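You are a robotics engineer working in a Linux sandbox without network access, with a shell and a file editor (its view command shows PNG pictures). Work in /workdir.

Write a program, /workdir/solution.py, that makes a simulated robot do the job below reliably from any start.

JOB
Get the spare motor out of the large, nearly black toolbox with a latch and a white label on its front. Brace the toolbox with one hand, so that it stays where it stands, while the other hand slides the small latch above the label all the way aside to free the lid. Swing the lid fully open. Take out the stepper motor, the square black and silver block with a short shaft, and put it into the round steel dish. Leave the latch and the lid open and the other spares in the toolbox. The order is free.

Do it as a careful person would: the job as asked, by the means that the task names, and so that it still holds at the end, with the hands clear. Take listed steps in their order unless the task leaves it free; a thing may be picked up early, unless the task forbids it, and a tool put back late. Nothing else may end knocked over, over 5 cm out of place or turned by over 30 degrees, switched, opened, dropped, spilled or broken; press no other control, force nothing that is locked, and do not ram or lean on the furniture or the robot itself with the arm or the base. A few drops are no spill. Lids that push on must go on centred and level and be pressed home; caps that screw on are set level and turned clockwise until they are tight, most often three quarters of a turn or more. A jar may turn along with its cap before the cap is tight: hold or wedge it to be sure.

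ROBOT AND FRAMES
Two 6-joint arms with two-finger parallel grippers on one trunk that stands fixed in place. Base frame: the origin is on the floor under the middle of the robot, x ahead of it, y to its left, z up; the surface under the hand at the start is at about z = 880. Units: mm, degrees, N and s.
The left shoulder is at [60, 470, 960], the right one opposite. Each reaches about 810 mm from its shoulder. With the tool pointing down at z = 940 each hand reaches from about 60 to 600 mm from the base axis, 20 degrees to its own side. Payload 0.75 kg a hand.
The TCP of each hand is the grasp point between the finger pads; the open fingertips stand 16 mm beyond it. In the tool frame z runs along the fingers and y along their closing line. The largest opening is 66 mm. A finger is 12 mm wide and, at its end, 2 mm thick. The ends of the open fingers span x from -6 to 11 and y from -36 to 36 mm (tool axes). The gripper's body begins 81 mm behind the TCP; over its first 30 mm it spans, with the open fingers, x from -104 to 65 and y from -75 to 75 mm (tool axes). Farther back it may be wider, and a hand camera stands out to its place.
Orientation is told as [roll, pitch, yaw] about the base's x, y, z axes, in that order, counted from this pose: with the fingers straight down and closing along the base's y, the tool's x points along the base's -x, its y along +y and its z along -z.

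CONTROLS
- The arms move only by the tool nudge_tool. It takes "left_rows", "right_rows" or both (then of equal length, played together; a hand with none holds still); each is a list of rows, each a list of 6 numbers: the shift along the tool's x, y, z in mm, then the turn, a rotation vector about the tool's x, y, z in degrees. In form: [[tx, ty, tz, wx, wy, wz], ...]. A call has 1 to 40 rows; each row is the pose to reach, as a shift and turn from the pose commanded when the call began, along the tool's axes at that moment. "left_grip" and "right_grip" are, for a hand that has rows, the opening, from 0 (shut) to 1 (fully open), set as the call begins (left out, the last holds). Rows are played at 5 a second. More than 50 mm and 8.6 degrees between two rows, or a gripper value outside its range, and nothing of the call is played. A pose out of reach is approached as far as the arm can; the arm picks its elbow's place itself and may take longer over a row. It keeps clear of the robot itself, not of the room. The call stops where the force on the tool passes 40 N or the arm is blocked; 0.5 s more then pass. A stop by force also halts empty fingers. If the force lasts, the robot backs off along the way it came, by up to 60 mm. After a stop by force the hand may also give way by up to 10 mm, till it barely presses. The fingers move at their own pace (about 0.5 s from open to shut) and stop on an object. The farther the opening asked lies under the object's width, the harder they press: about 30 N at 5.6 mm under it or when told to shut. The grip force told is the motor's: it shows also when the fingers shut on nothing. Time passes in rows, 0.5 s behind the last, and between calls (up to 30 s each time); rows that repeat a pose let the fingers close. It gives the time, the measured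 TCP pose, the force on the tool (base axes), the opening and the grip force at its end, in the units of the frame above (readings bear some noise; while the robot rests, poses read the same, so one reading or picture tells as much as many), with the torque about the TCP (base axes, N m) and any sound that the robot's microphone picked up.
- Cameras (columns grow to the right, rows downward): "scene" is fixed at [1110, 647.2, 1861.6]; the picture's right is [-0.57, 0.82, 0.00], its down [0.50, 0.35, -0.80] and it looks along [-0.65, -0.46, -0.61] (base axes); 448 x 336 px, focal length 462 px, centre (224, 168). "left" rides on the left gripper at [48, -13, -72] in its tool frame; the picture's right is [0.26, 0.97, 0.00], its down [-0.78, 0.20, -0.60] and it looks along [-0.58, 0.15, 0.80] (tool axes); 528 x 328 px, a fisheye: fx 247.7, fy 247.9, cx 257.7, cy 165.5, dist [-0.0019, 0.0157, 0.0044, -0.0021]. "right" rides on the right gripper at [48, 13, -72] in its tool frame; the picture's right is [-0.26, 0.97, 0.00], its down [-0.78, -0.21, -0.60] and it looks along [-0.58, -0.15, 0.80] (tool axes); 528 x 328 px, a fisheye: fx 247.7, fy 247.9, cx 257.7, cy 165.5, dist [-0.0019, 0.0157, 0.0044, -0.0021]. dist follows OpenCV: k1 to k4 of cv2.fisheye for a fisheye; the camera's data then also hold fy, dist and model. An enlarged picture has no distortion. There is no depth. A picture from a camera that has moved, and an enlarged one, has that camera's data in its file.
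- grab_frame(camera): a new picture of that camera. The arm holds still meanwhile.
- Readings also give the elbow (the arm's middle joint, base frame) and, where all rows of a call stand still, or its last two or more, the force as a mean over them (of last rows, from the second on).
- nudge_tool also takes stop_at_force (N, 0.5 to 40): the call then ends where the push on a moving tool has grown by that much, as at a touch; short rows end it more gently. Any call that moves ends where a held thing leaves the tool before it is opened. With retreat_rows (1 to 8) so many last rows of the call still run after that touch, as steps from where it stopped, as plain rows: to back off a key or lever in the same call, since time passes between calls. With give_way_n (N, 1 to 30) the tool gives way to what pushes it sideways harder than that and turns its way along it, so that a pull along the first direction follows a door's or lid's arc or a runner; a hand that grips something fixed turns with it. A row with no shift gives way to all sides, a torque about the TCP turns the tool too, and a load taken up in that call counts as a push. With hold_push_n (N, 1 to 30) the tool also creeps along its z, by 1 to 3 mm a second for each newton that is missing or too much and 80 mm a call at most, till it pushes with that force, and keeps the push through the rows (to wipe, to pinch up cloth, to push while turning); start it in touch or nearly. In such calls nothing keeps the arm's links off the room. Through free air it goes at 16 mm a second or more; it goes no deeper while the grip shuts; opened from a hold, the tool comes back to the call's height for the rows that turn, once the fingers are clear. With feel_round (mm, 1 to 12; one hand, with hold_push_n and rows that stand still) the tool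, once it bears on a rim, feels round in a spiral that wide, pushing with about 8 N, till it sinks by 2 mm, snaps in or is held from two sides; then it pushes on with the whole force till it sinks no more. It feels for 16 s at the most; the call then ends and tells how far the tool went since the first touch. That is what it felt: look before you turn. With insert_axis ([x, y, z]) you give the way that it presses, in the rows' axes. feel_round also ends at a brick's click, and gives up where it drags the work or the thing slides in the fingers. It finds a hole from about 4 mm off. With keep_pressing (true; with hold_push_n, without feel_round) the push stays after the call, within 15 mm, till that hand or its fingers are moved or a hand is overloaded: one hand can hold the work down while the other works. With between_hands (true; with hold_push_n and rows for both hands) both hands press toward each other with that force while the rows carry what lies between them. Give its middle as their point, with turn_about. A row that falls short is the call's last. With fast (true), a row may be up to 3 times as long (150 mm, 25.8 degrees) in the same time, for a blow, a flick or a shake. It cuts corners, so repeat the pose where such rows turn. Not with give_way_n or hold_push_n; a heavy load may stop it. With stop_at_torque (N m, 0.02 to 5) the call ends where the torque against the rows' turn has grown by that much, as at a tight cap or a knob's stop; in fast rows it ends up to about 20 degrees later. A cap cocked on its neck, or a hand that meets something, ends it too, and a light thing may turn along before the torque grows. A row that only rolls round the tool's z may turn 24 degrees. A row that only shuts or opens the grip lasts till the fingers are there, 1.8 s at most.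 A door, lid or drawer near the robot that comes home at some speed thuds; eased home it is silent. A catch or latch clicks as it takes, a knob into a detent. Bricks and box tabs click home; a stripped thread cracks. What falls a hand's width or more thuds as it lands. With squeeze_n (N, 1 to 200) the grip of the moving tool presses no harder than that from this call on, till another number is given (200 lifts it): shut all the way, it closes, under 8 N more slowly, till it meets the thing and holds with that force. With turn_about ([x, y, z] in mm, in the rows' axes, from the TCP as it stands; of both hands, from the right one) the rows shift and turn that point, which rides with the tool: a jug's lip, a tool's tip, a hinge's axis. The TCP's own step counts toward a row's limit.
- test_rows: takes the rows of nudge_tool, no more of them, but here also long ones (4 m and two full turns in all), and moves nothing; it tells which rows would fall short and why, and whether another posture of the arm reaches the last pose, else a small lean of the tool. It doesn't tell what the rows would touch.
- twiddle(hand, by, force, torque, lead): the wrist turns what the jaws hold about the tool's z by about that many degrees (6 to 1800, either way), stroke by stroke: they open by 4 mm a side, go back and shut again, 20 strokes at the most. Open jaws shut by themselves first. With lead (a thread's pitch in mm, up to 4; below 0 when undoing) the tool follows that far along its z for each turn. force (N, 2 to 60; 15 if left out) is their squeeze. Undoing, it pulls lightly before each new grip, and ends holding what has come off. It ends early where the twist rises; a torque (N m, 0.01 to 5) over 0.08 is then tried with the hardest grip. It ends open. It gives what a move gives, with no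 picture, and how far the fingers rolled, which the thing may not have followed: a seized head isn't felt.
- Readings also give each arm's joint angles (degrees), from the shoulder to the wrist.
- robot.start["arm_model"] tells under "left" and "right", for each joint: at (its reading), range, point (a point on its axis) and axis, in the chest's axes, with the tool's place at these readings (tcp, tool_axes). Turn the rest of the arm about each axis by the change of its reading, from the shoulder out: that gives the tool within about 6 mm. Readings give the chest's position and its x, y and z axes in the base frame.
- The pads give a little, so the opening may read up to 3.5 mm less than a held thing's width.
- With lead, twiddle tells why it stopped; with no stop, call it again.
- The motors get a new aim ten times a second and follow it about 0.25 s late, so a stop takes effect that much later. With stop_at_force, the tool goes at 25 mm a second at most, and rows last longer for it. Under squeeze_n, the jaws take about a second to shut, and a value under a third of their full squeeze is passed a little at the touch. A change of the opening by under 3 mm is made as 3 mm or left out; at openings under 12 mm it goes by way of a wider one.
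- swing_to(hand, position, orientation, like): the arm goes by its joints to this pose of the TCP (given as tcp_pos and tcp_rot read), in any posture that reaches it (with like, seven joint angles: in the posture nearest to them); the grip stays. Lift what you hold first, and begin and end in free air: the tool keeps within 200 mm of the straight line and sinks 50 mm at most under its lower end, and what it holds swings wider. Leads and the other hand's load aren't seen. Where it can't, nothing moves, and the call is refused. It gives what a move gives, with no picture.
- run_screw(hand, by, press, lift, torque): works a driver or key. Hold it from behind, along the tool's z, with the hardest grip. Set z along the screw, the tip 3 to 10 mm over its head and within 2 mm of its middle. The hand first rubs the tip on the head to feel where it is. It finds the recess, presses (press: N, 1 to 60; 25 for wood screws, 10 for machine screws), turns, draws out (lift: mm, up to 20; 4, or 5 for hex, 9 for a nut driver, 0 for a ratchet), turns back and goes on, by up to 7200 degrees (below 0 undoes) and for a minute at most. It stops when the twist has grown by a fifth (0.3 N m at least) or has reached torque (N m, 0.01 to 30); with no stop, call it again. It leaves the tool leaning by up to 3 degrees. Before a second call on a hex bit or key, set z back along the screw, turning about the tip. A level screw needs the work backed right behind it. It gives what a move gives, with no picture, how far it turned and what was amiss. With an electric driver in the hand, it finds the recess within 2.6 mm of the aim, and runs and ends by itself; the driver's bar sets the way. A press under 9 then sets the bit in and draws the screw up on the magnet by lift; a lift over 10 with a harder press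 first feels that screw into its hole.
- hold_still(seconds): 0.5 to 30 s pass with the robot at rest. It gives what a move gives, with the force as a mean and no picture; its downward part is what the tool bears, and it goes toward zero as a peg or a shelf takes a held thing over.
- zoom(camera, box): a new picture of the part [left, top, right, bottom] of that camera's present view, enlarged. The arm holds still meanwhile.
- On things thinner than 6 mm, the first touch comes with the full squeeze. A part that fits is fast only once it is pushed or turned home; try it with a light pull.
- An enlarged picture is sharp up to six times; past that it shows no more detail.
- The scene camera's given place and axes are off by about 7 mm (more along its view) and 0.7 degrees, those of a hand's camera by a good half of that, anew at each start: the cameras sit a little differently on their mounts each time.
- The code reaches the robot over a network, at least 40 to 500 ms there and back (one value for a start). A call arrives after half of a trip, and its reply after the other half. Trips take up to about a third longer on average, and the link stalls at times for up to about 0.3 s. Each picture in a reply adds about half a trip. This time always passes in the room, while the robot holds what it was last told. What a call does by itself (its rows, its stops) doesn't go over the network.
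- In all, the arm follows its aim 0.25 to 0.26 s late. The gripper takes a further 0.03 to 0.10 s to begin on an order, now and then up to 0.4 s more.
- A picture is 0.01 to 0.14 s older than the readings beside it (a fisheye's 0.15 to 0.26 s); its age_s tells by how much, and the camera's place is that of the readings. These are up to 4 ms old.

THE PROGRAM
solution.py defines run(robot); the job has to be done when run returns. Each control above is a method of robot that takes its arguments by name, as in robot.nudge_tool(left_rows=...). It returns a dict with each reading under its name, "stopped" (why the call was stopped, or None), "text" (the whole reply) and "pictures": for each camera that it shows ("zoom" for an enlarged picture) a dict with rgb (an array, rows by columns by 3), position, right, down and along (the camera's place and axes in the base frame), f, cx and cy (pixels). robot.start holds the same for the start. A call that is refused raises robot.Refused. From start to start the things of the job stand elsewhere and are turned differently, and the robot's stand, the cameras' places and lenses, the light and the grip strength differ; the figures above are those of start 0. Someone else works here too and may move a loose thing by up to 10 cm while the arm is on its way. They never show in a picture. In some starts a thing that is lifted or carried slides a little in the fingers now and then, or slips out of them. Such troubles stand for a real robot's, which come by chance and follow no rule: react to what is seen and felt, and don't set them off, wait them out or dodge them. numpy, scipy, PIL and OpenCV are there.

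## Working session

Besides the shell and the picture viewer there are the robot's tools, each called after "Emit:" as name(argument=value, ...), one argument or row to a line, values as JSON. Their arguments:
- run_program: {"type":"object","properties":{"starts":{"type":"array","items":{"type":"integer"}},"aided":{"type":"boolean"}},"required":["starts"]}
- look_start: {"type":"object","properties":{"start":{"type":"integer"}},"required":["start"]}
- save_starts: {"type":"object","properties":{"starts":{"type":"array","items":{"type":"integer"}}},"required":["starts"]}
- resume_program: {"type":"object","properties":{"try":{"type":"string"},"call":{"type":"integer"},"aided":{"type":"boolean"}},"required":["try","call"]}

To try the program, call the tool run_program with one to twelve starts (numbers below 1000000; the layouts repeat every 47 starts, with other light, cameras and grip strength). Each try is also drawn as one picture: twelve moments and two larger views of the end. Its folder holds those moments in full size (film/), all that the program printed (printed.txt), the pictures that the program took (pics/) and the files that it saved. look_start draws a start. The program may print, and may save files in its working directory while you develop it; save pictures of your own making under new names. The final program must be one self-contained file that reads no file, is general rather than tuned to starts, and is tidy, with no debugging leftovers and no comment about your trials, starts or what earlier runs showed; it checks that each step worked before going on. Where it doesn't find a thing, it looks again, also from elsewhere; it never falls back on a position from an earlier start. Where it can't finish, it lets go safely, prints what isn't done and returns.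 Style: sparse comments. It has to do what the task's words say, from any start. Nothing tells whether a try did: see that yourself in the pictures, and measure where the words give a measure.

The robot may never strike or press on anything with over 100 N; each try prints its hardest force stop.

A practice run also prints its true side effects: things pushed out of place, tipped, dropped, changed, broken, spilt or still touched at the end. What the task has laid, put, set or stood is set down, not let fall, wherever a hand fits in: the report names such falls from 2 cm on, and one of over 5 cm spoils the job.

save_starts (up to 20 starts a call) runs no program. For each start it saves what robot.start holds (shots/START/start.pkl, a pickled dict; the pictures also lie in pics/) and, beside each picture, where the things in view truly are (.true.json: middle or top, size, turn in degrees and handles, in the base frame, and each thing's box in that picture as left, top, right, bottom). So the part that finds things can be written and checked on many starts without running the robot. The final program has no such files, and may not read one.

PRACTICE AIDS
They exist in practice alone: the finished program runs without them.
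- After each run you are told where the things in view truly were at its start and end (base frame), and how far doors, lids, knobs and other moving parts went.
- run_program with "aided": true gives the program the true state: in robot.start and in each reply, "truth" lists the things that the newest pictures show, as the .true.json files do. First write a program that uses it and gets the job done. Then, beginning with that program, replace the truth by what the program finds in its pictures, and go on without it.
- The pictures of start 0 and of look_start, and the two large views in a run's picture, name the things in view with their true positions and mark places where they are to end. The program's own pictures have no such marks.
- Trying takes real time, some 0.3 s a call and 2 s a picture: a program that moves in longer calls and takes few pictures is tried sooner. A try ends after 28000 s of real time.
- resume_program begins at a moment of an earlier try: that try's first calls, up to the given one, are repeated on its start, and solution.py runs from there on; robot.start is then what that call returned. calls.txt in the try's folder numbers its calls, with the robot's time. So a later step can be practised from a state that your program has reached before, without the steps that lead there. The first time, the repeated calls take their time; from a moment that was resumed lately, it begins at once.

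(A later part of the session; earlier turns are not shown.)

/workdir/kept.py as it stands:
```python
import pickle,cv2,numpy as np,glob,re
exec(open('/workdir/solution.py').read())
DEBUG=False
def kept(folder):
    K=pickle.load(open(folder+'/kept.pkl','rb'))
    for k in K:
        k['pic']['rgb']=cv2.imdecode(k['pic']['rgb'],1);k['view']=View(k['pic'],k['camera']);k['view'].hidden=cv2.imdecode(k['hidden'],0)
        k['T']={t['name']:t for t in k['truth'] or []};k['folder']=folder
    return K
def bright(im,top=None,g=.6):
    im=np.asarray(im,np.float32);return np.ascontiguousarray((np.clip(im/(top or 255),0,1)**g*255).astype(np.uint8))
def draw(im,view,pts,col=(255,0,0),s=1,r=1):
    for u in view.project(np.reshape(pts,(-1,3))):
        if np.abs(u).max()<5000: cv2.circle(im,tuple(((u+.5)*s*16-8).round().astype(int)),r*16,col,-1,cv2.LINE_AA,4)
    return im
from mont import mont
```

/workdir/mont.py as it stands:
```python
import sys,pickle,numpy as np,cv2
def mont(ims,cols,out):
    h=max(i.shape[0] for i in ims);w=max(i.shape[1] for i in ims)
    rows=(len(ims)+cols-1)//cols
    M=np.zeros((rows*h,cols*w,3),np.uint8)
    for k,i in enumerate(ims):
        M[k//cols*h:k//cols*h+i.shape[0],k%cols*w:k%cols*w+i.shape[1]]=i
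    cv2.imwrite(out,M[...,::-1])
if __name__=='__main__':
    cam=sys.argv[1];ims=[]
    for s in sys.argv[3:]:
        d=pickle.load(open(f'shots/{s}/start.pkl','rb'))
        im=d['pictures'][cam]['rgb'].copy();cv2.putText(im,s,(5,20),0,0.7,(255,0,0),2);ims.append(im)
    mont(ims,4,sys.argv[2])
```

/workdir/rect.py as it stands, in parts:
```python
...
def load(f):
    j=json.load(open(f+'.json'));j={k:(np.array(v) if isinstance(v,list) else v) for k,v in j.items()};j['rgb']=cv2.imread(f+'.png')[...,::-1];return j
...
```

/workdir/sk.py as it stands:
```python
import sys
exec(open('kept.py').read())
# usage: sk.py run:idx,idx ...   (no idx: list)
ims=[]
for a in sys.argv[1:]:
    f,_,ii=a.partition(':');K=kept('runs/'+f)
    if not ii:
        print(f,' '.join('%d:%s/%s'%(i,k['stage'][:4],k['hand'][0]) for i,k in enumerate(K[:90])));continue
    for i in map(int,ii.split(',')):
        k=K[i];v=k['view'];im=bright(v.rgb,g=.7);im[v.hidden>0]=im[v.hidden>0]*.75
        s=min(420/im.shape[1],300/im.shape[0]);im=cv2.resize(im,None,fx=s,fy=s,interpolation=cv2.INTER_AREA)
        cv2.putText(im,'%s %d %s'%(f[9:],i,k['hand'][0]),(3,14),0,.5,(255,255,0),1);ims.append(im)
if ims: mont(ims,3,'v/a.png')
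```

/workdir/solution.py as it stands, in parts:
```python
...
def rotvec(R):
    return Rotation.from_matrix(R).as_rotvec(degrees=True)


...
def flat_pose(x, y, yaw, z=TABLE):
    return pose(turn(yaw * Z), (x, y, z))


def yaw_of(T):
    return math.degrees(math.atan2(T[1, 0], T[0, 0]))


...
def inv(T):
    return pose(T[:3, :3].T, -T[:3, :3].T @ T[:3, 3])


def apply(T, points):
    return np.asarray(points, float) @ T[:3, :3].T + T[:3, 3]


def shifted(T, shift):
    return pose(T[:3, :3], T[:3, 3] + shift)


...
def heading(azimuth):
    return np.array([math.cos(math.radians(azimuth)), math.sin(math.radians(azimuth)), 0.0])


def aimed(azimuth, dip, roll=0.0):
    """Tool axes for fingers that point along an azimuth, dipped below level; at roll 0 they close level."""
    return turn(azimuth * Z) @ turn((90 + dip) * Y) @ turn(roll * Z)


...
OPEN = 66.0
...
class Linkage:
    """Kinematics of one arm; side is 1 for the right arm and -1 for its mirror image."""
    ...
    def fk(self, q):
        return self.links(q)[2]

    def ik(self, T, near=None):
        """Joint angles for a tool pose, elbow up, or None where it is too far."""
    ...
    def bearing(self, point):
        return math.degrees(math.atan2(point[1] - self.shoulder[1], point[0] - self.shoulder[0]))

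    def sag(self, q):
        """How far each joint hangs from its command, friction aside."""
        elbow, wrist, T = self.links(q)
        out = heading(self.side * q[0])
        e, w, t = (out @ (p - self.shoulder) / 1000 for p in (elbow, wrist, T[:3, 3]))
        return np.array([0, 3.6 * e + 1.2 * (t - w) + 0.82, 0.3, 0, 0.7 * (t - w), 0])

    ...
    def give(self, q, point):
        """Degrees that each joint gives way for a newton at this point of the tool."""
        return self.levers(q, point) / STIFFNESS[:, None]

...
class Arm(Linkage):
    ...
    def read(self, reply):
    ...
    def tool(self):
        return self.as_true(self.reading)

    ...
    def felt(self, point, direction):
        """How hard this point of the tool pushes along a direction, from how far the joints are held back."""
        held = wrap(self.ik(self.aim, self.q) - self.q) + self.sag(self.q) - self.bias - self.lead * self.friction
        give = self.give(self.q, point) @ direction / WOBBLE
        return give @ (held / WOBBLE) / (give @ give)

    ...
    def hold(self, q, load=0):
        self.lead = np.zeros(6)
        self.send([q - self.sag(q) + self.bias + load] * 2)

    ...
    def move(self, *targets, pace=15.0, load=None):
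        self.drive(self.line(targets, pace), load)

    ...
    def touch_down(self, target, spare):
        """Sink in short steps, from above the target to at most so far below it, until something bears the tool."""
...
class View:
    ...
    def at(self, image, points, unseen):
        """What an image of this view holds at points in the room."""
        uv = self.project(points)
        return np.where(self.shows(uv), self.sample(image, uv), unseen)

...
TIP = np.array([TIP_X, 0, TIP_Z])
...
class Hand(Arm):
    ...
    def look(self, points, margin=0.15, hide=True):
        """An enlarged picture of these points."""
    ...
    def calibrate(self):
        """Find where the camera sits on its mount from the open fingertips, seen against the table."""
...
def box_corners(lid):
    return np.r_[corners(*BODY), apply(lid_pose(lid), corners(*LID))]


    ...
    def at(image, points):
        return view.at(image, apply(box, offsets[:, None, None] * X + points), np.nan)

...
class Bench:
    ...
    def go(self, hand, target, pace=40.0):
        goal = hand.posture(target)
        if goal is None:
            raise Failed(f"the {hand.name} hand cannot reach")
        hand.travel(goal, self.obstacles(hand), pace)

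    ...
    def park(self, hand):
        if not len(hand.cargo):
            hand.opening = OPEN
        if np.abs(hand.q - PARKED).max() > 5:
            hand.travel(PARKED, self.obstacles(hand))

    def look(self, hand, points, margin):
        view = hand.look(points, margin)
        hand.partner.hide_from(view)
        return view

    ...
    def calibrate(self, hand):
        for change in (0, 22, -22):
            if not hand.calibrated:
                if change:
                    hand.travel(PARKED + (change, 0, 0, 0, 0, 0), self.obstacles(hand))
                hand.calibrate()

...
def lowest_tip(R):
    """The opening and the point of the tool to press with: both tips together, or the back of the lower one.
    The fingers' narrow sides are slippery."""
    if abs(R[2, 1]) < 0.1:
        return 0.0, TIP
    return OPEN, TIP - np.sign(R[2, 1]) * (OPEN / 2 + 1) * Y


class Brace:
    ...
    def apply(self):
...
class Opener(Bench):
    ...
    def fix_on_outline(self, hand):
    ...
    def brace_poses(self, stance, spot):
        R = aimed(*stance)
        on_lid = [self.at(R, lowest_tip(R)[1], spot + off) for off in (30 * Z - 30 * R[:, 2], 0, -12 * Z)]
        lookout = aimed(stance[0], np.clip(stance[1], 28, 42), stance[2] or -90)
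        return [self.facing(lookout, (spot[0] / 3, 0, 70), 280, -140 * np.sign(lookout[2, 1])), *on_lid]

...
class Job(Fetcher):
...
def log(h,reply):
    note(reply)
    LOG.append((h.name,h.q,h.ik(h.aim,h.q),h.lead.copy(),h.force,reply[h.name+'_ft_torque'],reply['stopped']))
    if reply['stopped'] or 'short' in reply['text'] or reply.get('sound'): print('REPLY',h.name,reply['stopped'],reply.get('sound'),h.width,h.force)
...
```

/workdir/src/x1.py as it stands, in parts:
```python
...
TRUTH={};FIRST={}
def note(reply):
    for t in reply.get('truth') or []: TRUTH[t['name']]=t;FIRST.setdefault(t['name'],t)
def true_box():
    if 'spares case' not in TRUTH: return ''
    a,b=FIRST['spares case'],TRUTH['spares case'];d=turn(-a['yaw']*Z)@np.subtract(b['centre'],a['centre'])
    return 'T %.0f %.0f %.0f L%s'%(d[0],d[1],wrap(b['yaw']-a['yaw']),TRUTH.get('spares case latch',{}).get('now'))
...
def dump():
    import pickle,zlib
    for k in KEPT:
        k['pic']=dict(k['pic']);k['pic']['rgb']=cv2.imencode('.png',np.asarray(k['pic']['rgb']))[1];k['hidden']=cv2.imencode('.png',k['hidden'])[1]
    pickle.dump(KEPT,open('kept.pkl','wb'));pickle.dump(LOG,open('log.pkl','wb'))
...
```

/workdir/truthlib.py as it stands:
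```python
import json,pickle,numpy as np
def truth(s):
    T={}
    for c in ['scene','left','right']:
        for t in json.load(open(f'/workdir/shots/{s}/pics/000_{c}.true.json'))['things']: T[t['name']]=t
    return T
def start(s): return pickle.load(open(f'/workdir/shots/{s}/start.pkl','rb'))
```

```bash
cd /workdir; python3 sk.py 024_start111 | cut -c1-600; ls runs/024_start111 runs/024_start111/film
```

```text
024_start111 0:surv/r 1:surv/l 2:surv/r 3:surv/l 4:surv/r 5:surv/l 6:surv/r 7:surv/l 8:latc/l 9:latc/r 10:latc/l 11:latc/l 12:latc/l 13:latc/l 14:latc/l 15:surv/r 16:surv/l 17:surv/r 18:surv/l 19:surv/r 20:surv/l 21:latc/l 22:latc/r 23:latc/l 24:latc/l 25:latc/l 26:latc/l 27:latc/l 28:lid/l 29:lid/l 30:surv/r 31:surv/l 32:surv/r 33:surv/l 34:surv/r 35:surv/l 36:seek/l 37:seek/l 38:pick/r 39:pick/r 40:pick/r 41:seek/l 42:pick/l 43:pick/l 44:surv/r 45:surv/l 46:surv/r 47:surv/l 48:surv/r 49:surv/l 50:seek/l 51:pick/l 52:pick/l 53:put/l 54:seek/l 55:seek/l
runs/024_start111:
calls.txt
film
film.png
kept.pkl
log.pkl
out.txt
pics
printed.txt
solution.py

runs/024_start111/film:
00_0s.png
01_30s.png
02_57s.png
03_79s.png
04_101s.png
05_126s.png
06_169s.png
07_228s.png
08_282s.png
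09_350s.png
10_465s.png
11_575s.png
```

```bash
cd /workdir; cat > t17.py <<'E'
import sys,pickle
exec(open('/workdir/solution.py').read())
run_,name,a,b=sys.argv[1],sys.argv[2],int(sys.argv[3]),int(sys.argv[4])
L=pickle.load(open(f'runs/{run_}/log.pkl','rb'));k=Linkage(1 if name=='right' else -1)
rows=[l for l in L if l[0]==name]
for i,(n,q,aim,lead,F,Tq,st) in enumerate(rows):
    if not a<=i<b: continue
    T=k.fk(q);tau=[]
    for j in range(6):
        d=np.zeros(6);d[j]=.01;T2=k.fk(q+d)
        tau.append((F@(T2[:3,3]-T[:3,3])/1000+np.array(Tq)@np.radians(rotvec(T2[:3,:3]@T[:3,:3].T)))/math.radians(.01))
    print(i,q.round(1),(aim-q+k.sag(q)).round(1),np.round(tau,1),F.round())
E
python3 t17.py 024_start111 left 6 34
```

```text
6 [ 40.6  16.8 100.2  63.   34.2 -85.2] [ 0.  -0.3  0.6  1.1  0.2 -0.8] [-2.1  2.  -3.2  0.6 -2.2  0.1] [ 14. -11.  -3.]
7 [ 41.   17.  100.3  63.2  33.7 -85.4] [-0.   1.9  0.6  1.4  0.4 -1. ] [-0.5 -3.5 -3.   0.6 -0.3 -0.1] [ 2. -0.  7.]
8 [ 41.   17.1 100.4  63.9  33.7 -86. ] [ 0.3  2.   0.5  0.8  0.3 -0.3] [-1.1 -4.9 -3.   0.5 -0.1 -0. ] [0. 4. 9.]
9 [ 41.1  17.1 100.4  63.7  33.5 -85.9] [ 0.5  2.1 -0.2  0.8  0.6 -0.3] [-0.4 -2.2  3.2 -0.6  1.3  0.1] [-12.  14.   3.]
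10 [ 41.   17.1 100.2  63.6  33.8 -85.8] [ 0.8  2.  -0.3  0.9  0.8 -0.4] [-1.6 -2.4  2.7 -0.6  0.9  0.1] [-9. 15.  4.]
11 [ 41.   17.1 100.2  63.6  34.1 -85.9] [ 1.1  2.   0.2  0.9  0.3 -0.4] [-0.9 -3.1  1.7 -0.5  0.8 -0.1] [-9. 13.  5.]
12 [ 41.1  17.2 100.2  63.7  33.9 -86.1] [ 1.5  1.9  0.8  0.9  0.5 -0.3] [-4.7 -4.5 -3.5  0.3 -1.8 -0. ] [6. 6. 8.]
13 [ 41.2  17.2 100.3  64.   33.8 -86.1] [ 1.7  1.9  0.7  0.7  0.7 -0.3] [-4.6 -5.3 -3.6  0.3 -1.9 -0. ] [4. 7. 9.]
14 [ 41.5  17.2 100.4  63.9  33.9 -86.3] [ 1.8  1.9  0.7  0.8  0.6 -0.1] [-6.2 -4.7 -3.5  0.3 -2.   0.1] [8. 8. 8.]
15 [ 41.7  17.1 100.5  63.5  33.7 -85.4] [ 2.  -0.5  0.8  1.2  0.5 -0.8] [-6.9  1.3 -4.6  0.3 -4.   0. ] [22. -7. -2.]
16 [ 42.   16.9 100.9  63.8  32.8 -85.6] [ 2.2 -0.3  0.5  0.9  1.3 -0.5] [-7.5  2.2 -3.1  0.1 -4.1  0.1] [20. -4. -4.]
17 [ 42.   17.  100.6  63.1  33.3 -85. ] [ 2.5  1.9 -0.2  1.8  1.  -1.2] [-5.1 -1.   4.7 -1.2  0.2  0.2] [-8. 22.  1.]
18 [ 42.1  17.  100.7  63.3  32.9 -84.9] [ 2.7  0.5  0.7  1.9  1.4 -1.4] [-9.8 -0.7 -4.5 -0.  -4.5  0. ] [21.  1.  2.]
19 [ 42.1  17.  100.8  63.6  33.  -85.2] [ 3.1  0.3  0.7  1.6  1.4 -1.2] [-10.5  -0.1  -3.8  -0.2  -4.6  -0. ] [22.  3.  0.]
20 [ 42.1  16.9 100.8  63.6  33.  -85.2] [ 3.4  0.1  0.5  1.4  1.6 -1.3] [-11.3   1.4  -2.9  -0.3  -4.7   0.2] [23.  4. -2.]
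21 [ 42.2  16.9 100.7  63.3  33.  -84.7] [ 3.8  0.2  0.1  1.7  1.7 -1.8] [-11.6   0.9  -1.1  -0.7  -4.1   0.3] [18. 10. -1.]
22 [ 42.3  16.9 100.9  63.9  33.1 -85.4] [ 4.  -0.2 -0.4  1.2  1.8 -1.3] [-11.3   3.2   0.8  -1.1  -4.2   0.2] [17. 10. -6.]
23 [ 42.4  16.9 100.9  63.9  33.1 -85.3] [ 4.4 -0.4 -0.3  1.3  1.6 -1.2] [-11.9   4.1   2.7  -1.3  -3.6   0.4] [15. 15. -7.]
24 [ 42.3  16.9 100.8  63.9  33.4 -85.3] [ 4.9 -0.5 -0.1  1.3  1.5 -1.3] [-13.    3.9   2.5  -1.5  -4.3   0.4] [16. 15. -8.]
25 [ 42.4  16.8 101.2  64.3  33.3 -86.1] [ 5.3 -0.3  0.5  1.   1.7 -0.6] [-16.3   1.9  -5.1  -0.4  -7.    0.1] [36.  3. -3.]
26 [ 42.5  16.8 100.9  63.7  33.3 -85.4] [ 3.2  1.8 -0.3  1.3  1.  -0.9] [-7.3 -1.1  5.1 -1.4 -0.4  0.3] [-6. 27.  1.]
27 [ 42.6  17.  100.8  63.7  33.1 -85.2] [ 1.4  1.3  0.3  1.1  0.3 -0.5] [-4.4 -3.  -2.1  0.1 -1.3  0.1] [6. 6. 6.]
28 [ 40.   13.5 106.1  66.8  34.  -90. ] [-0.1 -0.5  0.8  0.8  0.2 -0.4] [-1.4  1.5 -3.6  0.6 -2.4 -0. ] [ 12. -12.  -3.]
29 [ 37.6  12.4 101.4  59.7  38.3 -83. ] [-0.2 -0.4 -0.4  0.6  0.5  0. ] [ 0.3  3.9  3.1 -0.7  0.2  0.1] [-1. -0. -8.]
30 [ 40.   15.2 103.7  64.6  33.  -87. ] [ 0.1  1.7  0.7  1.3  0.1 -0.6] [-0.9 -2.  -2.5  0.4 -0.5 -0.1] [ 4. -2.  4.]
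31 [ 40.6  17.1 100.3  62.7  33.2 -84.2] [ 0.3  1.5  0.   1.6 -0.1 -0.9] [ 1.3  0.   4.2 -0.8  2.  -0. ] [-12.  10.  -0.]
32 [ 41.2  17.  100.6  63.4  32.8 -84.4] [ 0.4 -0.6  0.9  1.4 -0.3 -0.9] [-1.9  1.8 -2.8  0.3 -2.  -0. ] [12. -9. -3.]
33 [ 42.   16.7 101.   63.6  32.  -84.5] [ 0.3 -0.5  0.7  1.1 -0.3 -0.4] [-2.   1.6 -3.2  0.4 -1.9 -0.1] [ 13. -10.  -2.]
```

```bash
cd /workdir; sed -n '/== latch$/,/== lid/p' runs/024_start111/out.txt | tail -n 16 | cut -c1-110; python3 sk.py 024_start111:11,12,14,24,25,26
```

```text
   latch -1.6 -68.4 79.0 F9.5 r10 brace 1.0 3.8 0.1 c4.4 p21 r20 T 18 3 8 L8.7
   latch -1.3 -68.4 79.2 F10.9 r10 brace 1.1 3.7 0.1 c6.3 p21 r22 T 18 3 8 L8.8
   latch -1.0 -68.2 79.0 F12.4 r15 brace 1.1 3.7 0.1 c6.3 p21 r22 T 18 3 8 L8.8
   latch -0.8 -68.1 79.0 F13.9 r17 brace 1.2 3.7 0.1 c7.9 p21 r25 T 19 3 8 L8.9
   latch 0.1 -68.2 79.0 F15.2 r17 brace 1.3 3.4 -0.0 c7.9 p21 r23 T 19 3 8 L8.9
   latch 0.7 -68.6 79.1 F16.7 r16 brace 0.9 3.1 -0.0 c9.3 p21 r25 T 18 2 8 L10.5
   latch 4.6 -68.8 79.0 F17.0 r17 brace 1.0 2.9 -0.1 c9.3 p21 r25 T 18 2 8 L13.0
   latch 10.7 -69.5 79.3 F16.7 r25 brace 1.1 2.3 -0.0 c9.3 p21 r24 T 19 0 9 L18.6
   latch 15.7 -69.2 79.0 F17.0 r24 brace 1.0 2.2 -0.0 c9.3 p21 r24 T 19 0 9 L23.2
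   latch 18.8 -68.9 78.9 F18.0 r26 brace 1.1 2.2 -0.0 c9.3 p21 r23 T 19 -0 9 L26.0
   latch 19.2 -69.0 78.8 F20.6 r24 brace 0.9 2.1 0.1 c11.6 p21 r24 T 19 -0 9 L26.0
  anchor left [ 7.5  0.4 -0.8] [-0.1 -0.1 -2.7] 15 6
  offset 26.5 T 20 -1 10 L26.0
== latched
plan to the lid's lip 1.1
== lid
```

View /workdir/v/a.png

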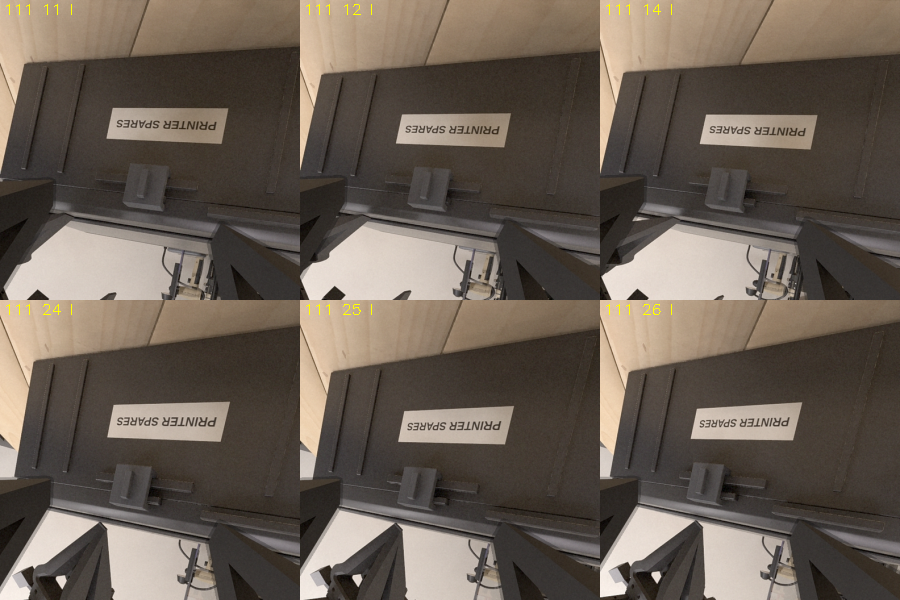

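```bash
cd /workdir; python3 -c "
from truthlib import *
T=truth(11)
for k,v in T.items():
    if 'case' in k or 'motor' in k: print(k,{a:b for a,b in v.items() if a not in('name','box')})
"; cat runs/024_start105/printed.txt | head -30 | cut -c1-400; grep -n 'bear\|touch' runs/024_start105/out.txt | head -12
```

```text
spares case {'centre': [417.0, -170.0, 924.0], 'size': [230.0, 134.0, 88.0], 'yaw': -65.0, 'tilt': 0, 'foot_top_z': [880.0, 968.0]}
spares case latch {'centre': [352.0, -199.0, 965.0], 'handles': [[348.0, -201.0, 965.0]], 'moves': 'slides', 'axis': [0.42, -0.91, 0.0], 'now': 0.0, 'shut_open': [0.0, 26.0]}
spares case lid {'centre': [419.0, -168.0, 977.0], 'handles': [[330.0, -143.0, 974.0]], 'moves': 'turns', 'axis': [-0.42, 0.91, 0.0], 'pivot': [480.0, -141.0, 968.0], 'now': -0.0, 'shut_open': [0.0, 96.0]}
Setback: the latch is not all the way aside|Setback: the right hand cannot reach|Setback: stopped in row 3 (left hand): the force on the tool|Setback: the left hand cannot reach|Not done: the latch is not aside; the lid is not fully open; the motor is not in the dish
19:   touch 8 [0.2 0.6 2.4]
20:   touch 4 [-0.7 -1.   7.4]
21:   touch 0 [-0.4 -0.4  2.5]
22:   touch -4 [ 0.4 -0.3 -3.9]
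23:   touch -8 [ 1.4 -1.  -3.9]
24:   touch -12 [ 1.3 -1.7 -4.1]
25:   bear 18 [-0.4  2.3 13.7] [-0.3  1.1 -0.5] T 0 0 0 L0.0
115:   touch 8 [1.2 0.  4.2]
116:   touch 4 [-0.4 -0.5  1.6]
117:   touch 0 [-0.3 -0.3 -3.1]
118:   touch -4 [-0.5 -0.2 -6.8]
119:   touch -8 [-0.3 -0.5 -7.7]
```

```bash
cd /workdir; python3 sk.py 024_start105 | cut -c1-300;  python3 - <<'E'
exec(open('kept.py').read())
K=kept('runs/024_start105')
k=[k for k in K if k['stage']=='latch' and k['hand']=='left'][0]
im=bright(k['view'].rgb,g=.5);print(im.shape)
cv2.imwrite('v/a.png',cv2.cvtColor(im.astype('uint8'),cv2.COLOR_RGB2BGR))
E
```

```text
024_start105 0:surv/r 1:surv/r 2:surv/r 3:surv/l 4:surv/r 5:surv/l 6:surv/r 7:surv/l 8:surv/r 9:surv/l 10:latc/r 11:latc/l 12:latc/r 13:latc/r 14:latc/r 15:latc/r 16:latc/r 17:surv/r 18:surv/l 19:surv/r 20:surv/l 21:surv/s 22:surv/r 23:surv/l 24:latc/r 25:latc/l 26:latc/r 27:latc/r 28:latc/r 29:surv
(528, 528, 3)
```

View /workdir/v/a.png

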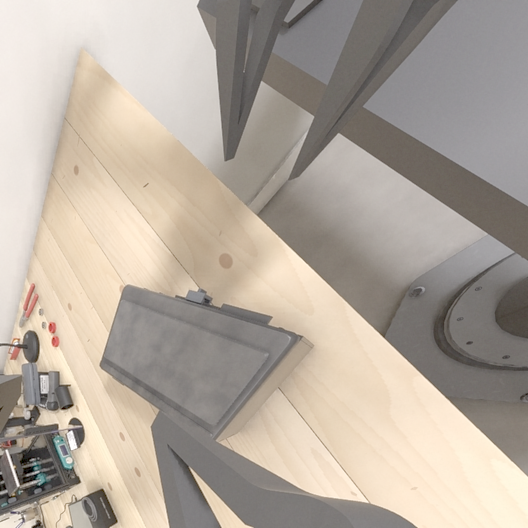

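```bash
cd /workdir; cat build.sh; cat > src/y2.py <<'E'

def run(robot):
    import io,contextlib,traceback
    global JOB
    buf=io.StringIO()
    with contextlib.redirect_stdout(buf):
        try:
            j=JOB=Job(robot);note(robot.start)
            def truebox():
                c=TRUTH['spares case'];return flat_pose(*c['centre'][:2],c['yaw'])
            j.box=truebox();j.dish=flat_pose(*TRUTH['steel parts dish']['centre'][:2],0)
            h=j.left;j.calibrate(h)
            for name,stance,spot in (('pad',(0,36,-90),(-92,0,105)),('back',(0,36,-90),(-72,0,105)),('shut',(0,60,0),(-72,0,105))):
                j.box=truebox()
                st=(h.bearing(apply(j.box,spot))-yaw_of(j.box),*stance[1:]);R=aimed(*st);spot=np.array(spot,float)
                if name=='pad': st=(0,*stance[1:]);R=aimed(*st)
                h.opening=OPEN
                j.go(h,j.brace_poses(st,spot)[0]);j.fix_on_outline(h)
                op,tip=lowest_tip(R)
                if name=='pad': tip=TIP+np.sign(R[2,1])*(OPEN/2)*Y
                h.opening=op
                on=j.at(R,tip,spot);j.go(h,shifted(on,45*Z),25)
                print(name,st,h.touch_down(on,20))
                h.hold(h.q);rest=h.tool
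                for P,d in ((5,-1),(12,1)):
                    load=h.give(h.q,tip)@(-P*Z);h.hold(h.q,load);rest=h.tool;b0=truebox()
                    way=j.box[:3,0]*d
                    for k in range(1,6):
                        h.move(shifted(rest,way*4*k),pace=3,load=h.give(h.q,tip)@(-P*Z+way*P*0.3))
                    h.look(apply(j.box,box_corners(0)))
                    print('  P',P,'hand',((h.tool-rest)[:3,3]@j.box[:3,:3]).round(1),'box',(inv(b0)@truebox())[:3,3].round(1),round(yaw_of(inv(b0)@truebox())),h.force,'felt',round(h.felt(tip,-Z),1))
                h.hold(h.q);h.move(shifted(h.tool,15*Z),shifted(h.tool,60*Z-30*h.tool[:3,2]),pace=10)
            j.park(h)
        except Exception as e: traceback.print_exc(file=buf);print(repr(e))
        finally: dump()
    s=buf.getvalue();open('out.txt','w').write(s);print('\n'.join(l for l in s.splitlines() if not l.startswith('   ')))
E
cat src/[a-i]_*.py src/x1.py src/y2.py > solution.py; python3 - <<'E'
from truthlib import *
print([(s,int(truth(s)['spares case']['yaw']),*[int(v) for v in truth(s)['spares case']['centre'][:2]]) for s in sorted(range(47),key=lambda s:truth(s)['spares case']['yaw'])])
E
```

```text
cd /workdir; cat src/[a-i]_*.py src/x1.py src/x2.py > solution.py
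[(41, -172, 384, 62), (20, -167, 371, -45), (27, -156, 424, 26), (42, -154, 419, -28), (40, -146, 380, -22), (17, -145, 459, -31), (24, -136, 409, -138), (19, -134, 339, -119), (7, -131, 363, -60), (34, -121, 510, -55), (15, -114, 384, -85), (22, -105, 446, -66), (10, -103, 499, -124), (5, -99, 541, -82), (30, -95, 369, -143), (8, -92, 461, -37), (9, -91, 499, -89), (23, -91, 442, -97), (12, -87, 351, -22), (36, -81, 388, -154), (0, -74, 454, -78), (4, -72, 374, -75), (28, -71, 409, -149), (16, -70, 368, -172), (35, -69, 412, -11), (14, -68, 491, -96), (11, -65, 417, -170), (13, -65, 445, -142), (46, -64, 582, -105), (44, -62, 549, -113), (18, -58, 569, -105), (29, -58, 433, -102), (33, -53, 512, -172), (37, -53, 445, -52), (6, -44, 505, -157), (26, -43, 553, -124), (3, -42, 579, -120), (31, -34, 509, -139), (32, -28, 492, -154), (1, 0, 512, -112), (45, 5, 406, -31), (25, 10, 441, -85), (2, 19, 439, -57), (43, 24, 569, -219), (38, 30, 561, 20), (21, 172, 419, -8), (39, 180, 423, 47)]
```

Emit:
run_program(
  starts=[0,12],
  aided=true,
)

```text
start 0: the program ran to its end; ended at 76 s after 54 calls; force stops 0; side effects: none; picture: runs/025_start0/film.png
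truly, at the start (base frame, mm): spares case middle [454.0, -78.0, 924.0], turned -74.0 degrees; spares case latch middle [386.0, -98.0, 965.0], slid to 0.0 (shut 0.0, open 26.0); spares case lid middle [456.0, -77.0, 977.0], turned to -0.0 degrees (shut 0.0, open 96.0); steel parts dish middle [320.0, 214.0, 901.0], turned -56.0 degrees; glass wash jar middle [540.0, 520.0, 925.0], turned -90.0 degrees; frame corner middle [551.0, 289.0, 889.0], turned -90.0 degrees; wire brush middle [540.0, 740.0, 900.0], turned -87.0 degrees
truly, at the end (base frame, mm): spares case middle [465.0, -105.0, 924.0], turned -74.0 degrees; spares case latch middle [397.0, -124.0, 965.0], slid to 0.0 (shut 0.0, open 26.0); spares case lid middle [468.0, -104.0, 977.0], turned to -0.0 degrees (shut 0.0, open 96.0); steel parts dish middle [320.0, 214.0, 901.0], turned -56.0 degrees; blue test cube middle [722.0, -2.0, 890.0], turned -90.0 degrees; orange test cube middle [725.0, 85.0, 890.0], turned -40.0 degrees; white test cube middle [738.0, 40.0, 890.0], turned -65.0 degrees; frame corner middle [551.0, 289.0, 889.0], turned -90.0 degrees; braided cable middle [784.0, -167.0, 931.0]; power bank middle [782.0, -152.0, 904.0], turned -90.0 degrees
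truly, parts that move: spares case latch slides from 0 (shut) to 26 (open) mm: 0 at the start, 0 to 0 on the way, 0 at the end; spares case lid turns from 0 (shut) to 96 (open) degrees: -0 at the start, -0 to -0 on the way, -0 at the end
calib left [2.2 2.  2.2] [0.97 1.  ]
  outline 0.65
  anchor left [ -2.6  32.3 -22. ] [-0.5 -0.9 -3.4] 39 4
pad (0, 36, -90) True
  P 5 hand [-24.4  -1.3 -21.6] box [0. 0. 0.] 0 [ 9.  -8.3 -2.1] felt -6.6
  P 12 hand [19.2  1.5 -3.5] box [12.9  1.5  0. ] 0 [-12.5  16.6  17.1] felt 8.0
  outline 0.62
  anchor left [-12.  -21.1   5. ] [-1.4 -0.6  7. ] 25 4
back (21.591642277361792, 36, -90) True
  P 5 hand [-19.4   0.5   0.6] box [-1.   0.3  0. ] 0 [ 13.  -15.4   4.8] felt 5.5
  P 12 hand [20.2  3.4  0.3] box [13.9  1.2  0. ] 0 [-9.6 16.4  9.1] felt 11.1
Traceback (most recent call last):
  File "solution.py", line 1825, in run
  File "solution.py", line 1004, in go
<run_path>.Failed: the left hand cannot reach
Failed('the left hand cannot reach')

start 12: the program ran to its end; ended at 16 s after 7 calls; force stops 1, the hardest at 44 N; side effects: none; picture: runs/025_start12/film.png
truly, at the start (base frame, mm): spares case middle [351.0, -22.0, 924.0], turned -87.0 degrees; spares case latch middle [280.0, -26.0, 965.0], slid to 0.0 (shut 0.0, open 26.0); spares case lid middle [353.0, -22.0, 977.0], turned to -0.0 degrees (shut 0.0, open 96.0); steel parts dish middle [356.0, 328.0, 901.0], turned 97.0 degrees; frame corner middle [534.0, 300.0, 889.0], turned -90.0 degrees; glass wash jar middle [590.0, 470.0, 925.0], turned -90.0 degrees; wire brush middle [590.0, 690.0, 900.0], turned -87.0 degrees
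truly, at the end (base frame, mm): spares case middle [353.0, -29.0, 924.0], turned -88.0 degrees; spares case latch middle [282.0, -32.0, 965.0], slid to 0.0 (shut 0.0, open 26.0); spares case lid middle [355.0, -29.0, 977.0], turned to -0.0 degrees (shut 0.0, open 96.0); steel parts dish middle [356.0, 328.0, 901.0], turned 97.0 degrees; frame corner middle [534.0, 300.0, 889.0], turned -90.0 degrees; orange test cube middle [775.0, 35.0, 890.0], turned -40.0 degrees
truly, parts that move: spares case latch slides from 0 (shut) to 26 (open) mm: 0 at the start, 0 to 0 on the way, 0 at the end; spares case lid turns from 0 (shut) to 96 (open) degrees: -0 at the start, -0 to -0 on the way, -0 at the end
calib left [-0.7  1.1  1.7] [0.87 1.  ]
  outline 0.64
  anchor left [-2.7 21.1 -3.4] [-0.1 -1.1 -0.5] 22 1
REPLY left stopped in row 7 (left hand): the force on the tool passed its limit at 44 N (the readings are from after the stop); the commanded pose is now the measured one None 62.4 [-2.   2.  -3.4]
Traceback (most recent call last):
  File "solution.py", line 1830, in run
  File "solution.py", line 353, in touch_down
  File "solution.py", line 337, in move
  File "solution.py", line 314, in drive
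  File "solution.py", line 301, in send
  File "solution.py", line 290, in play
<run_path>.Stopped: stopped in row 7 (left hand): the force on the tool passed its limit at 44 N (the readings are from after the stop); the commanded pose is now the measured one
Stopped('stopped in row 7 (left hand): the force on the tool passed its limit at 44 N (the readings are from after the stop); the commanded pose is now the measured one')
```

```bash
cd /workdir; python3 t17.py 024_start105 left 8 30; echo; python3 t17.py 025_start0 left 20 36
```

```text
8 [ 67.3  40.6  49.7 -12.5  37.3 103.1] [-0.2  1.6  0.7  0.1 -0.3  0.5] [ 0.4 -4.1 -3.6 -0.  -1.5  0.1] [ 2. -6.  7.]
9 [ 67.3  40.6  50.1 -13.1  36.4 103.8] [-0.1  1.7  1.   0.5 -0.2  0.1] [ 0.  -6.2 -6.1 -0.2 -2.7  0.1] [  6. -12.  11.]
10 [ 67.4  40.4  50.9 -13.6  35.2 104.3] [-0.   1.9  0.9  1.1  0.4 -0.2] [-0.9 -6.8 -6.4 -0.5 -3.   0. ] [  6. -10.  11.]
11 [ 67.4  40.4  50.8 -13.6  35.4 104.3] [-0.1  1.8  1.   0.5  0.1 -0.1] [ 0.1 -6.1 -5.6 -0.1 -2.6  0.1] [ 4. -9. 10.]
12 [ 67.4  40.4  51.  -13.5  35.3 104.1] [-0.1  2.7  1.   0.7  0.8 -0.1] [-0.5 -8.1 -6.3 -0.2 -2.8  0.2] [ 3. -4. 11.]
13 [ 67.4  40.3  51.1 -13.6  35.3 104.1] [-0.1  3.6  1.2  0.9  1.1 -0.2] [  0.8 -13.4 -13.   -0.3  -6.1   0.2] [ 10. -24.  22.]
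14 [ 67.4  40.2  51.3 -13.7  35.2 104.2] [-0.1  3.1  0.8  0.9  1.  -0.2] [-0.3 -7.9 -4.7 -0.1 -1.4  0.1] [-1.  4. 11.]
15 [ 67.4  40.2  51.3 -13.8  35.3 104.2] [-0.1  3.9  1.1  1.1  1.2 -0.3] [ -0.3 -10.2  -6.5  -0.4  -2.3   0. ] [-0.  2. 14.]
16 [ 67.4  40.1  51.4 -13.7  35.4 104.1] [-0.1  3.7  1.5  0.8  1.2 -0.2] [ -0.5 -13.  -11.8  -0.6  -5.4   0.1] [  9. -18.  21.]
17 [ 67.5  40.1  51.4 -14.1  35.5 104.5] [-0.2  3.7  1.5  1.2  1.2 -0.7] [  0.1 -14.  -12.1  -0.4  -5.3   0.2] [  7. -16.  22.]
18 [ 67.5  40.   51.6 -14.1  35.4 104.1] [-0.2  3.8  1.3  1.3  1.5 -0.3] [  0.1 -11.6  -9.   -0.5  -4.    0. ] [ 3. -6. 16.]
19 [ 67.5  40.   51.5 -13.9  35.7 104. ] [-0.3  3.8  1.5  1.1  1.2 -0.3] [  0.8 -12.7 -10.6  -0.4  -4.6   0.1] [  4. -13.  20.]
20 [ 67.6  39.9  51.8 -13.9  35.5 104. ] [-0.3  3.9  1.2  1.   1.5 -0.3] [  0.7 -14.7 -14.   -0.5  -6.5   0.2] [ 10. -24.  24.]
21 [ 67.6  39.8  51.9 -14.1  35.4 104.4] [-0.4  3.4  0.9  1.2  1.4 -0.8] [  0.7 -10.   -8.4  -0.1  -3.8   0.2] [ 3. -9. 15.]
22 [ 67.6  40.   51.3 -13.7  36.1 104.1] [-0.3  3.3  1.4  0.7  0.5 -0.3] [  1.  -10.8  -8.4  -0.3  -3.2   0.1] [ 2. -8. 17.]
23 [ 67.6  40.   51.4 -13.3  35.8 103.9] [-0.3  3.3  1.3  0.3  0.5 -0.1] [  0.7 -10.7  -7.9  -0.2  -2.9   0.2] [ 1. -6. 16.]
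24 [ 67.6  40.   51.4 -13.8  35.8 104.4] [-0.3  3.3  1.2  0.8  0.4 -0.5] [-0.2 -8.5 -5.3 -0.  -1.7  0.2] [-1.  2. 12.]
25 [ 67.7  39.9  51.5 -14.1  35.8 104.7] [-0.4  3.4  1.1  1.1  0.5 -0.8] [ 0.9 -9.4 -6.  -0.  -1.9  0.2] [-2.  0. 14.]
26 [ 67.7  39.9  51.6 -14.2  35.6 104.8] [-0.4  3.4  1.1  1.2  0.7 -0.9] [  0.8 -12.1 -11.2  -0.3  -5.    0.2] [  7. -19.  20.]
27 [ 67.6  39.9  51.7 -13.6  35.3 104.2] [-0.3  3.4  1.   0.7  1.2 -0.4] [ 0.1 -6.7 -2.8 -0.1 -0.5  0.1] [-5. 10.  8.]
28 [ 67.6  39.9  51.5 -13.6  35.6 104.3] [-0.3  3.3  1.2  0.7  1.1 -0.6] [ 0.6 -8.4 -4.9 -0.  -1.7  0.2] [-3.  4. 11.]
29 [ 67.6  40.   51.5 -13.5  35.6 104.3] [-0.3  3.3  1.2  0.5  0.9 -0.4] [ 0.1 -8.2 -5.  -0.1 -1.8  0.2] [-1.  3. 11.]

20 [42.3 13.  88.6 36.3 39.7 38.1] [-0.  -0.7 -0.4 -0.   0.2  0.8] [ 0.3  4.4  3.  -0.5  0.4  0. ] [ 0. -2. -8.]
21 [ 60.7  25.7  42.1 -10.3  61.6 101.8] [-0.1  1.5 -0.3  0.2  0.2  0.6] [-1.3  3.8  6.8  0.1  5.2  0. ] [-11.  22. -16.]
22 [50.4 28.1 60.8  6.5 41.3 81.7] [-0.3  1.5  0.9  1.  -0.6 -0.6] [ 0.3 -3.7 -3.   0.1 -0.9 -0.1] [ 1. -2.  7.]
23 [50.1 27.5 65.   7.9 36.6 80.1] [-0.2 -0.8  0.4  0.7 -0.3 -0.2] [ 0.1  0.2 -5.   0.1 -3.4 -0. ] [ 16. -20.   4.]
24 [50.2 27.6 66.8  7.9 34.3 80.2] [-0.   1.8  0.3  1.1 -0.1 -0.7] [-0.4 -2.7 -2.3 -0.1 -0.7 -0. ] [ 2. -2.  5.]
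25 [50.2 27.9 67.3  8.1 33.7 80. ] [-0.   1.7  0.3  1.3  0.  -0.9] [-0.4 -3.8 -3.  -0.  -0.9 -0. ] [ 2. -1.  7.]
26 [50.2 28.2 67.6  8.8 33.2 79.4] [-0.   1.5  0.6  0.8 -0.2 -0.4] [ 0.3 -1.4  0.8 -0.   0.7 -0. ] [-6.  6.  1.]
27 [50.2 28.1 67.9  8.4 32.9 79.4] [-0.1 -0.9  0.9  1.2 -0.6 -0.7] [-1.3  1.8 -3.5 -0.1 -2.9  0. ] [ 15. -16.  -0.]
28 [50.2 28.1 68.4  8.5 32.4 79.4] [-0.1 -0.7  1.   1.4 -0.9 -0.9] [ 0.1 -0.5 -5.1  0.1 -3.1 -0.1] [ 14. -18.   4.]
29 [50.2 28.6 68.9  8.8 31.5 79.5] [-0.2  1.4  1.   1.3 -0.6 -1.2] [-0.2 -3.  -1.9  0.  -0.4 -0. ] [0. 0. 5.]
30 [50.2 28.6 69.4  9.3 30.6 78.6] [-0.2 -1.   1.2  0.9 -0.4 -0.5] [-0.4  0.4 -4.7  0.  -2.9 -0.1] [ 15. -18.   3.]
31 [50.2 28.3 70.  10.  29.8 78.2] [-0.1 -0.6  1.1  0.5 -0.3 -0.3] [-0.5 -1.6 -5.7  0.  -3.1 -0.1] [ 14. -17.   6.]
32 [50.2 28.2 70.  10.  29.7 78.1] [-0.1  0.6 -0.1  0.7  0.1 -0.2] [ 0.1  2.4  4.6 -0.2  2.3 -0.1] [-9. 11. -6.]
33 [50.2 28.2 70.   9.2 30.1 78.6] [-0.1  1.3  0.3  1.4  0.1 -0.7] [ 0.3 -0.5  1.9  0.   1.1  0. ] [-7.  8. -1.]
34 [50.  27.4 71.3  9.6 29.7 78. ] [-0.3  0.1  0.7  0.8  0.2 -0.7] [ 0.2 -1.8 -5.8  0.2 -3.1  0. ] [ 13. -17.   6.]
35 [49.8 26.7 72.4 10.1 29.6 77.4] [-0.3 -0.   0.9  0.8 -0.1 -0.6] [ 0.8 -1.6 -5.7  0.3 -3.   0. ] [ 12. -17.   5.]
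```

```bash
cd /workdir; cat > src/y2.py <<'E'

def run(robot):
    import io,contextlib,traceback
    global JOB
    buf=io.StringIO()
    with contextlib.redirect_stdout(buf):
        try:
            j=JOB=Job(robot);note(robot.start)
            def truebox():
                c=TRUTH['spares case'];return flat_pose(*c['centre'][:2],c['yaw'])
            j.box=truebox();j.dish=flat_pose(*TRUTH['steel parts dish']['centre'][:2],0)
            h=j.left;j.calibrate(h)
            spot=np.array((-65,-30,105.));st=(h.bearing(apply(j.box,spot))-yaw_of(j.box),32,-90);R=aimed(*st)
            j.go(h,j.brace_poses(st,spot)[0]);j.fix_on_outline(h)
            op,tip=lowest_tip(R);on=j.at(R,tip,spot);j.go(h,shifted(on,45*Z),25)
            print(st,h.touch_down(on,20));h.hold(h.q);rest=h.q
            rad=heading(h.bearing(on[:3,3]));B=np.array([rad,np.cross(Z,rad),Z])
            def show(s,n=2):
                F=[B@h.force]
                for k in range(n):
                    r=robot.hold_still(seconds=0.5);h.read(r);note(r);F.append(B@h.force)
                print(s,(h.ik(h.aim,h.q)-h.q+h.sag(h.q))[[1,2,4]].round(1),(B@(apply(h.fk(h.q),tip)-apply(h.fk(rest),tip))).round(1),*[f.round().astype(int) for f in F],true_box())
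            show('rest')
            for less in (0,0.5):
                for P in (12,20,26,32):
                    load=h.give(rest,tip)@(-P*Z);load[2]-=less
                    try: h.hold(rest,load);show('less %s P %d'%(less,P))
                    except Stopped as e: print('stop',P);break
                h.hold(rest);show('off',0)
            for P in (20,30):
                r=robot.nudge_tool(left_rows=[[0]*6]*10,hold_push_n=P,keep_pressing=True,insert_axis=[float(v) for v in h.aim[:3,:3].T@-Z]);h.read(r);print(r['text'][:260].replace('\n',' '));show('keep %d'%P,3)
        except Exception as e: traceback.print_exc(file=buf);print(repr(e))
        finally: dump()
    s=buf.getvalue();open('out.txt','w').write(s);print('\n'.join(l[:300] for l in s.splitlines() if not l.startswith('  ')))
E
cat src/[a-i]_*.py src/x1.py src/y2.py > solution.py
```

```text
(no output)
```

Emit:
run_program(
  starts=[105],
  aided=true,
)

```text
start 105: the program ran to its end; ended at 56 s after 48 calls; force stops 0; side effects: spares lid is still touched; picture: runs/026_start105/film.png
truly, at the start (base frame, mm): spares case middle [417.0, -170.0, 924.0], turned -65.0 degrees; spares case latch middle [352.0, -199.0, 965.0], slid to 0.0 (shut 0.0, open 26.0); spares case lid middle [419.0, -168.0, 977.0], turned to -0.0 degrees (shut 0.0, open 96.0); steel parts dish middle [441.0, 266.0, 901.0], turned -147.0 degrees; frame corner middle [601.0, 313.0, 889.0], turned -90.0 degrees; glass wash jar middle [590.0, 670.0, 925.0], turned -90.0 degrees
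truly, at the end (base frame, mm): spares case middle [424.0, -178.0, 924.0], turned -65.0 degrees; spares case latch middle [360.0, -208.0, 965.0], slid to 0.0 (shut 0.0, open 26.0); spares case lid middle [426.0, -177.0, 977.0], turned to -0.0 degrees (shut 0.0, open 96.0); steel parts dish middle [441.0, 266.0, 901.0], turned -147.0 degrees; printer door middle [793.0, -271.0, 1053.0], turned to 57.1 degrees (shut 0.0, open 100.0)
truly, parts that move: spares case latch slides from 0 (shut) to 26 (open) mm: 0 at the start, 0 to 0 on the way, 0 at the end; spares case lid turns from 0 (shut) to 96 (open) degrees: -0 at the start, -0 to -0 on the way, -0 at the end; frame corner screw turns from 0 (shut) to 1440 (open) degrees: -0 at the start, -0 to -0 on the way, -0 at the end; printer door turns from 0 (shut) to 100 (open) degrees: 57.1 at the start, 57.1 to 57.1 on the way, 57.1 at the end
calib left [-1.9  0.7  0.5] [1. 1.]
(1.9847069217167785, 32, -90) True
rest [ 0.5  0.1 -0.3] [0.3 0.1 0.3] [-2  1 -1] [-1  0 -1] [ 1  0 -1] T 0 0 0 L0.0
less 0 P 12 [2.7 0.6 0.9] [-0.5  0.4 -1. ] [15  0 14] [15  0 13] [13  1 15] T 0 0 0 L0.0
less 0 P 20 [4.2 1.1 1.6] [-0.7  0.4 -1.4] [ 7  0 19] [ 8 -1 20] [ 5  0 19] T 0 0 0 L0.0
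less 0 P 26 [5.2 1.8 1.7] [-1.1  0.6 -1.8] [-10   1  18] [-10   1  18] [-8  0 19] T 0 0 0 L0.0
less 0 P 32 [6.2 2.2 2.2] [-1.3  0.7 -2.3] [ 7 -1 31] [ 7 -1 32] [ 7  0 32] T 0 0 0 L0.0
off [ 0.6 -0.1 -0.3] [-0.3  0.7 -0.2] [-6 -1 -2] T 0 0 0 L0.0
less 0.5 P 12 [2.7 0.2 0.8] [-0.5  0.9 -0.9] [-3 -1  8] [-6 -2  5] [-5 -1  5] T 0 0 0 L0.0
less 0.5 P 20 [4.1 0.7 1.6] [-0.6  0.8 -1.4] [ 9  1 20] [ 7  0 20] [ 8  0 20] T 0 0 0 L0.0
less 0.5 P 26 [5.2 1.2 1.9] [-1.1  0.9 -1.5] [-8  1 19] [-8  2 18] [-7  2 19] T 0 0 0 L0.0
less 0.5 P 32 [6.3 1.7 2. ] [-1.7  0.9 -1.9] [-6  1 23] [-4  2 23] [-4  0 24] T -1 0 0 L0.0
off [ 0.7 -0.4  0.3] [ 0.2 -0.2 -0. ] [17 -1  4] T 0 0 0 L0.0
time_s: 46.7 left_tcp_pos: [359.9, -141.1, 1027.2] left_tcp_rot: [-65.3, -1.1, 27.4] left_ft_force: [2.7, -8.9, 20.6] left_mean force: [5.16, -11.94, 14.15] left_still pressing with: 20 left_ft_torque: [0.67, 0.51, 0.07] left_width: 64.2 left_gripper_force: 0.
keep 20 [ 1.5 -5.6 10.6] [ 5.2 -3.2 -0.7] [ 9 -2 21] [ 6 -3 21] [ 4 -2 22] [ 6 -3 24] T 4 1 0 L0.0
time_s: 52.4 left_tcp_pos: [358.7, -144.3, 1027.3] left_tcp_rot: [-69.7, -0.5, 27.2] left_ft_force: [-9.1, 3.0, 33.0] left_mean force: [-5.37, -1.28, 29.24] left_still pressing with: 30 left_ft_torque: [1.79, 1.26, 0.0] left_width: 62.2 left_gripper_force: 0.0
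keep 30 [ 1.3 -8.  17.1] [10.3 -7.7 -0.2] [-7 -7 33] [-9 -9 33] [-14  -9  34] [-17  -7  35] T 10 3 0 L0.0
```

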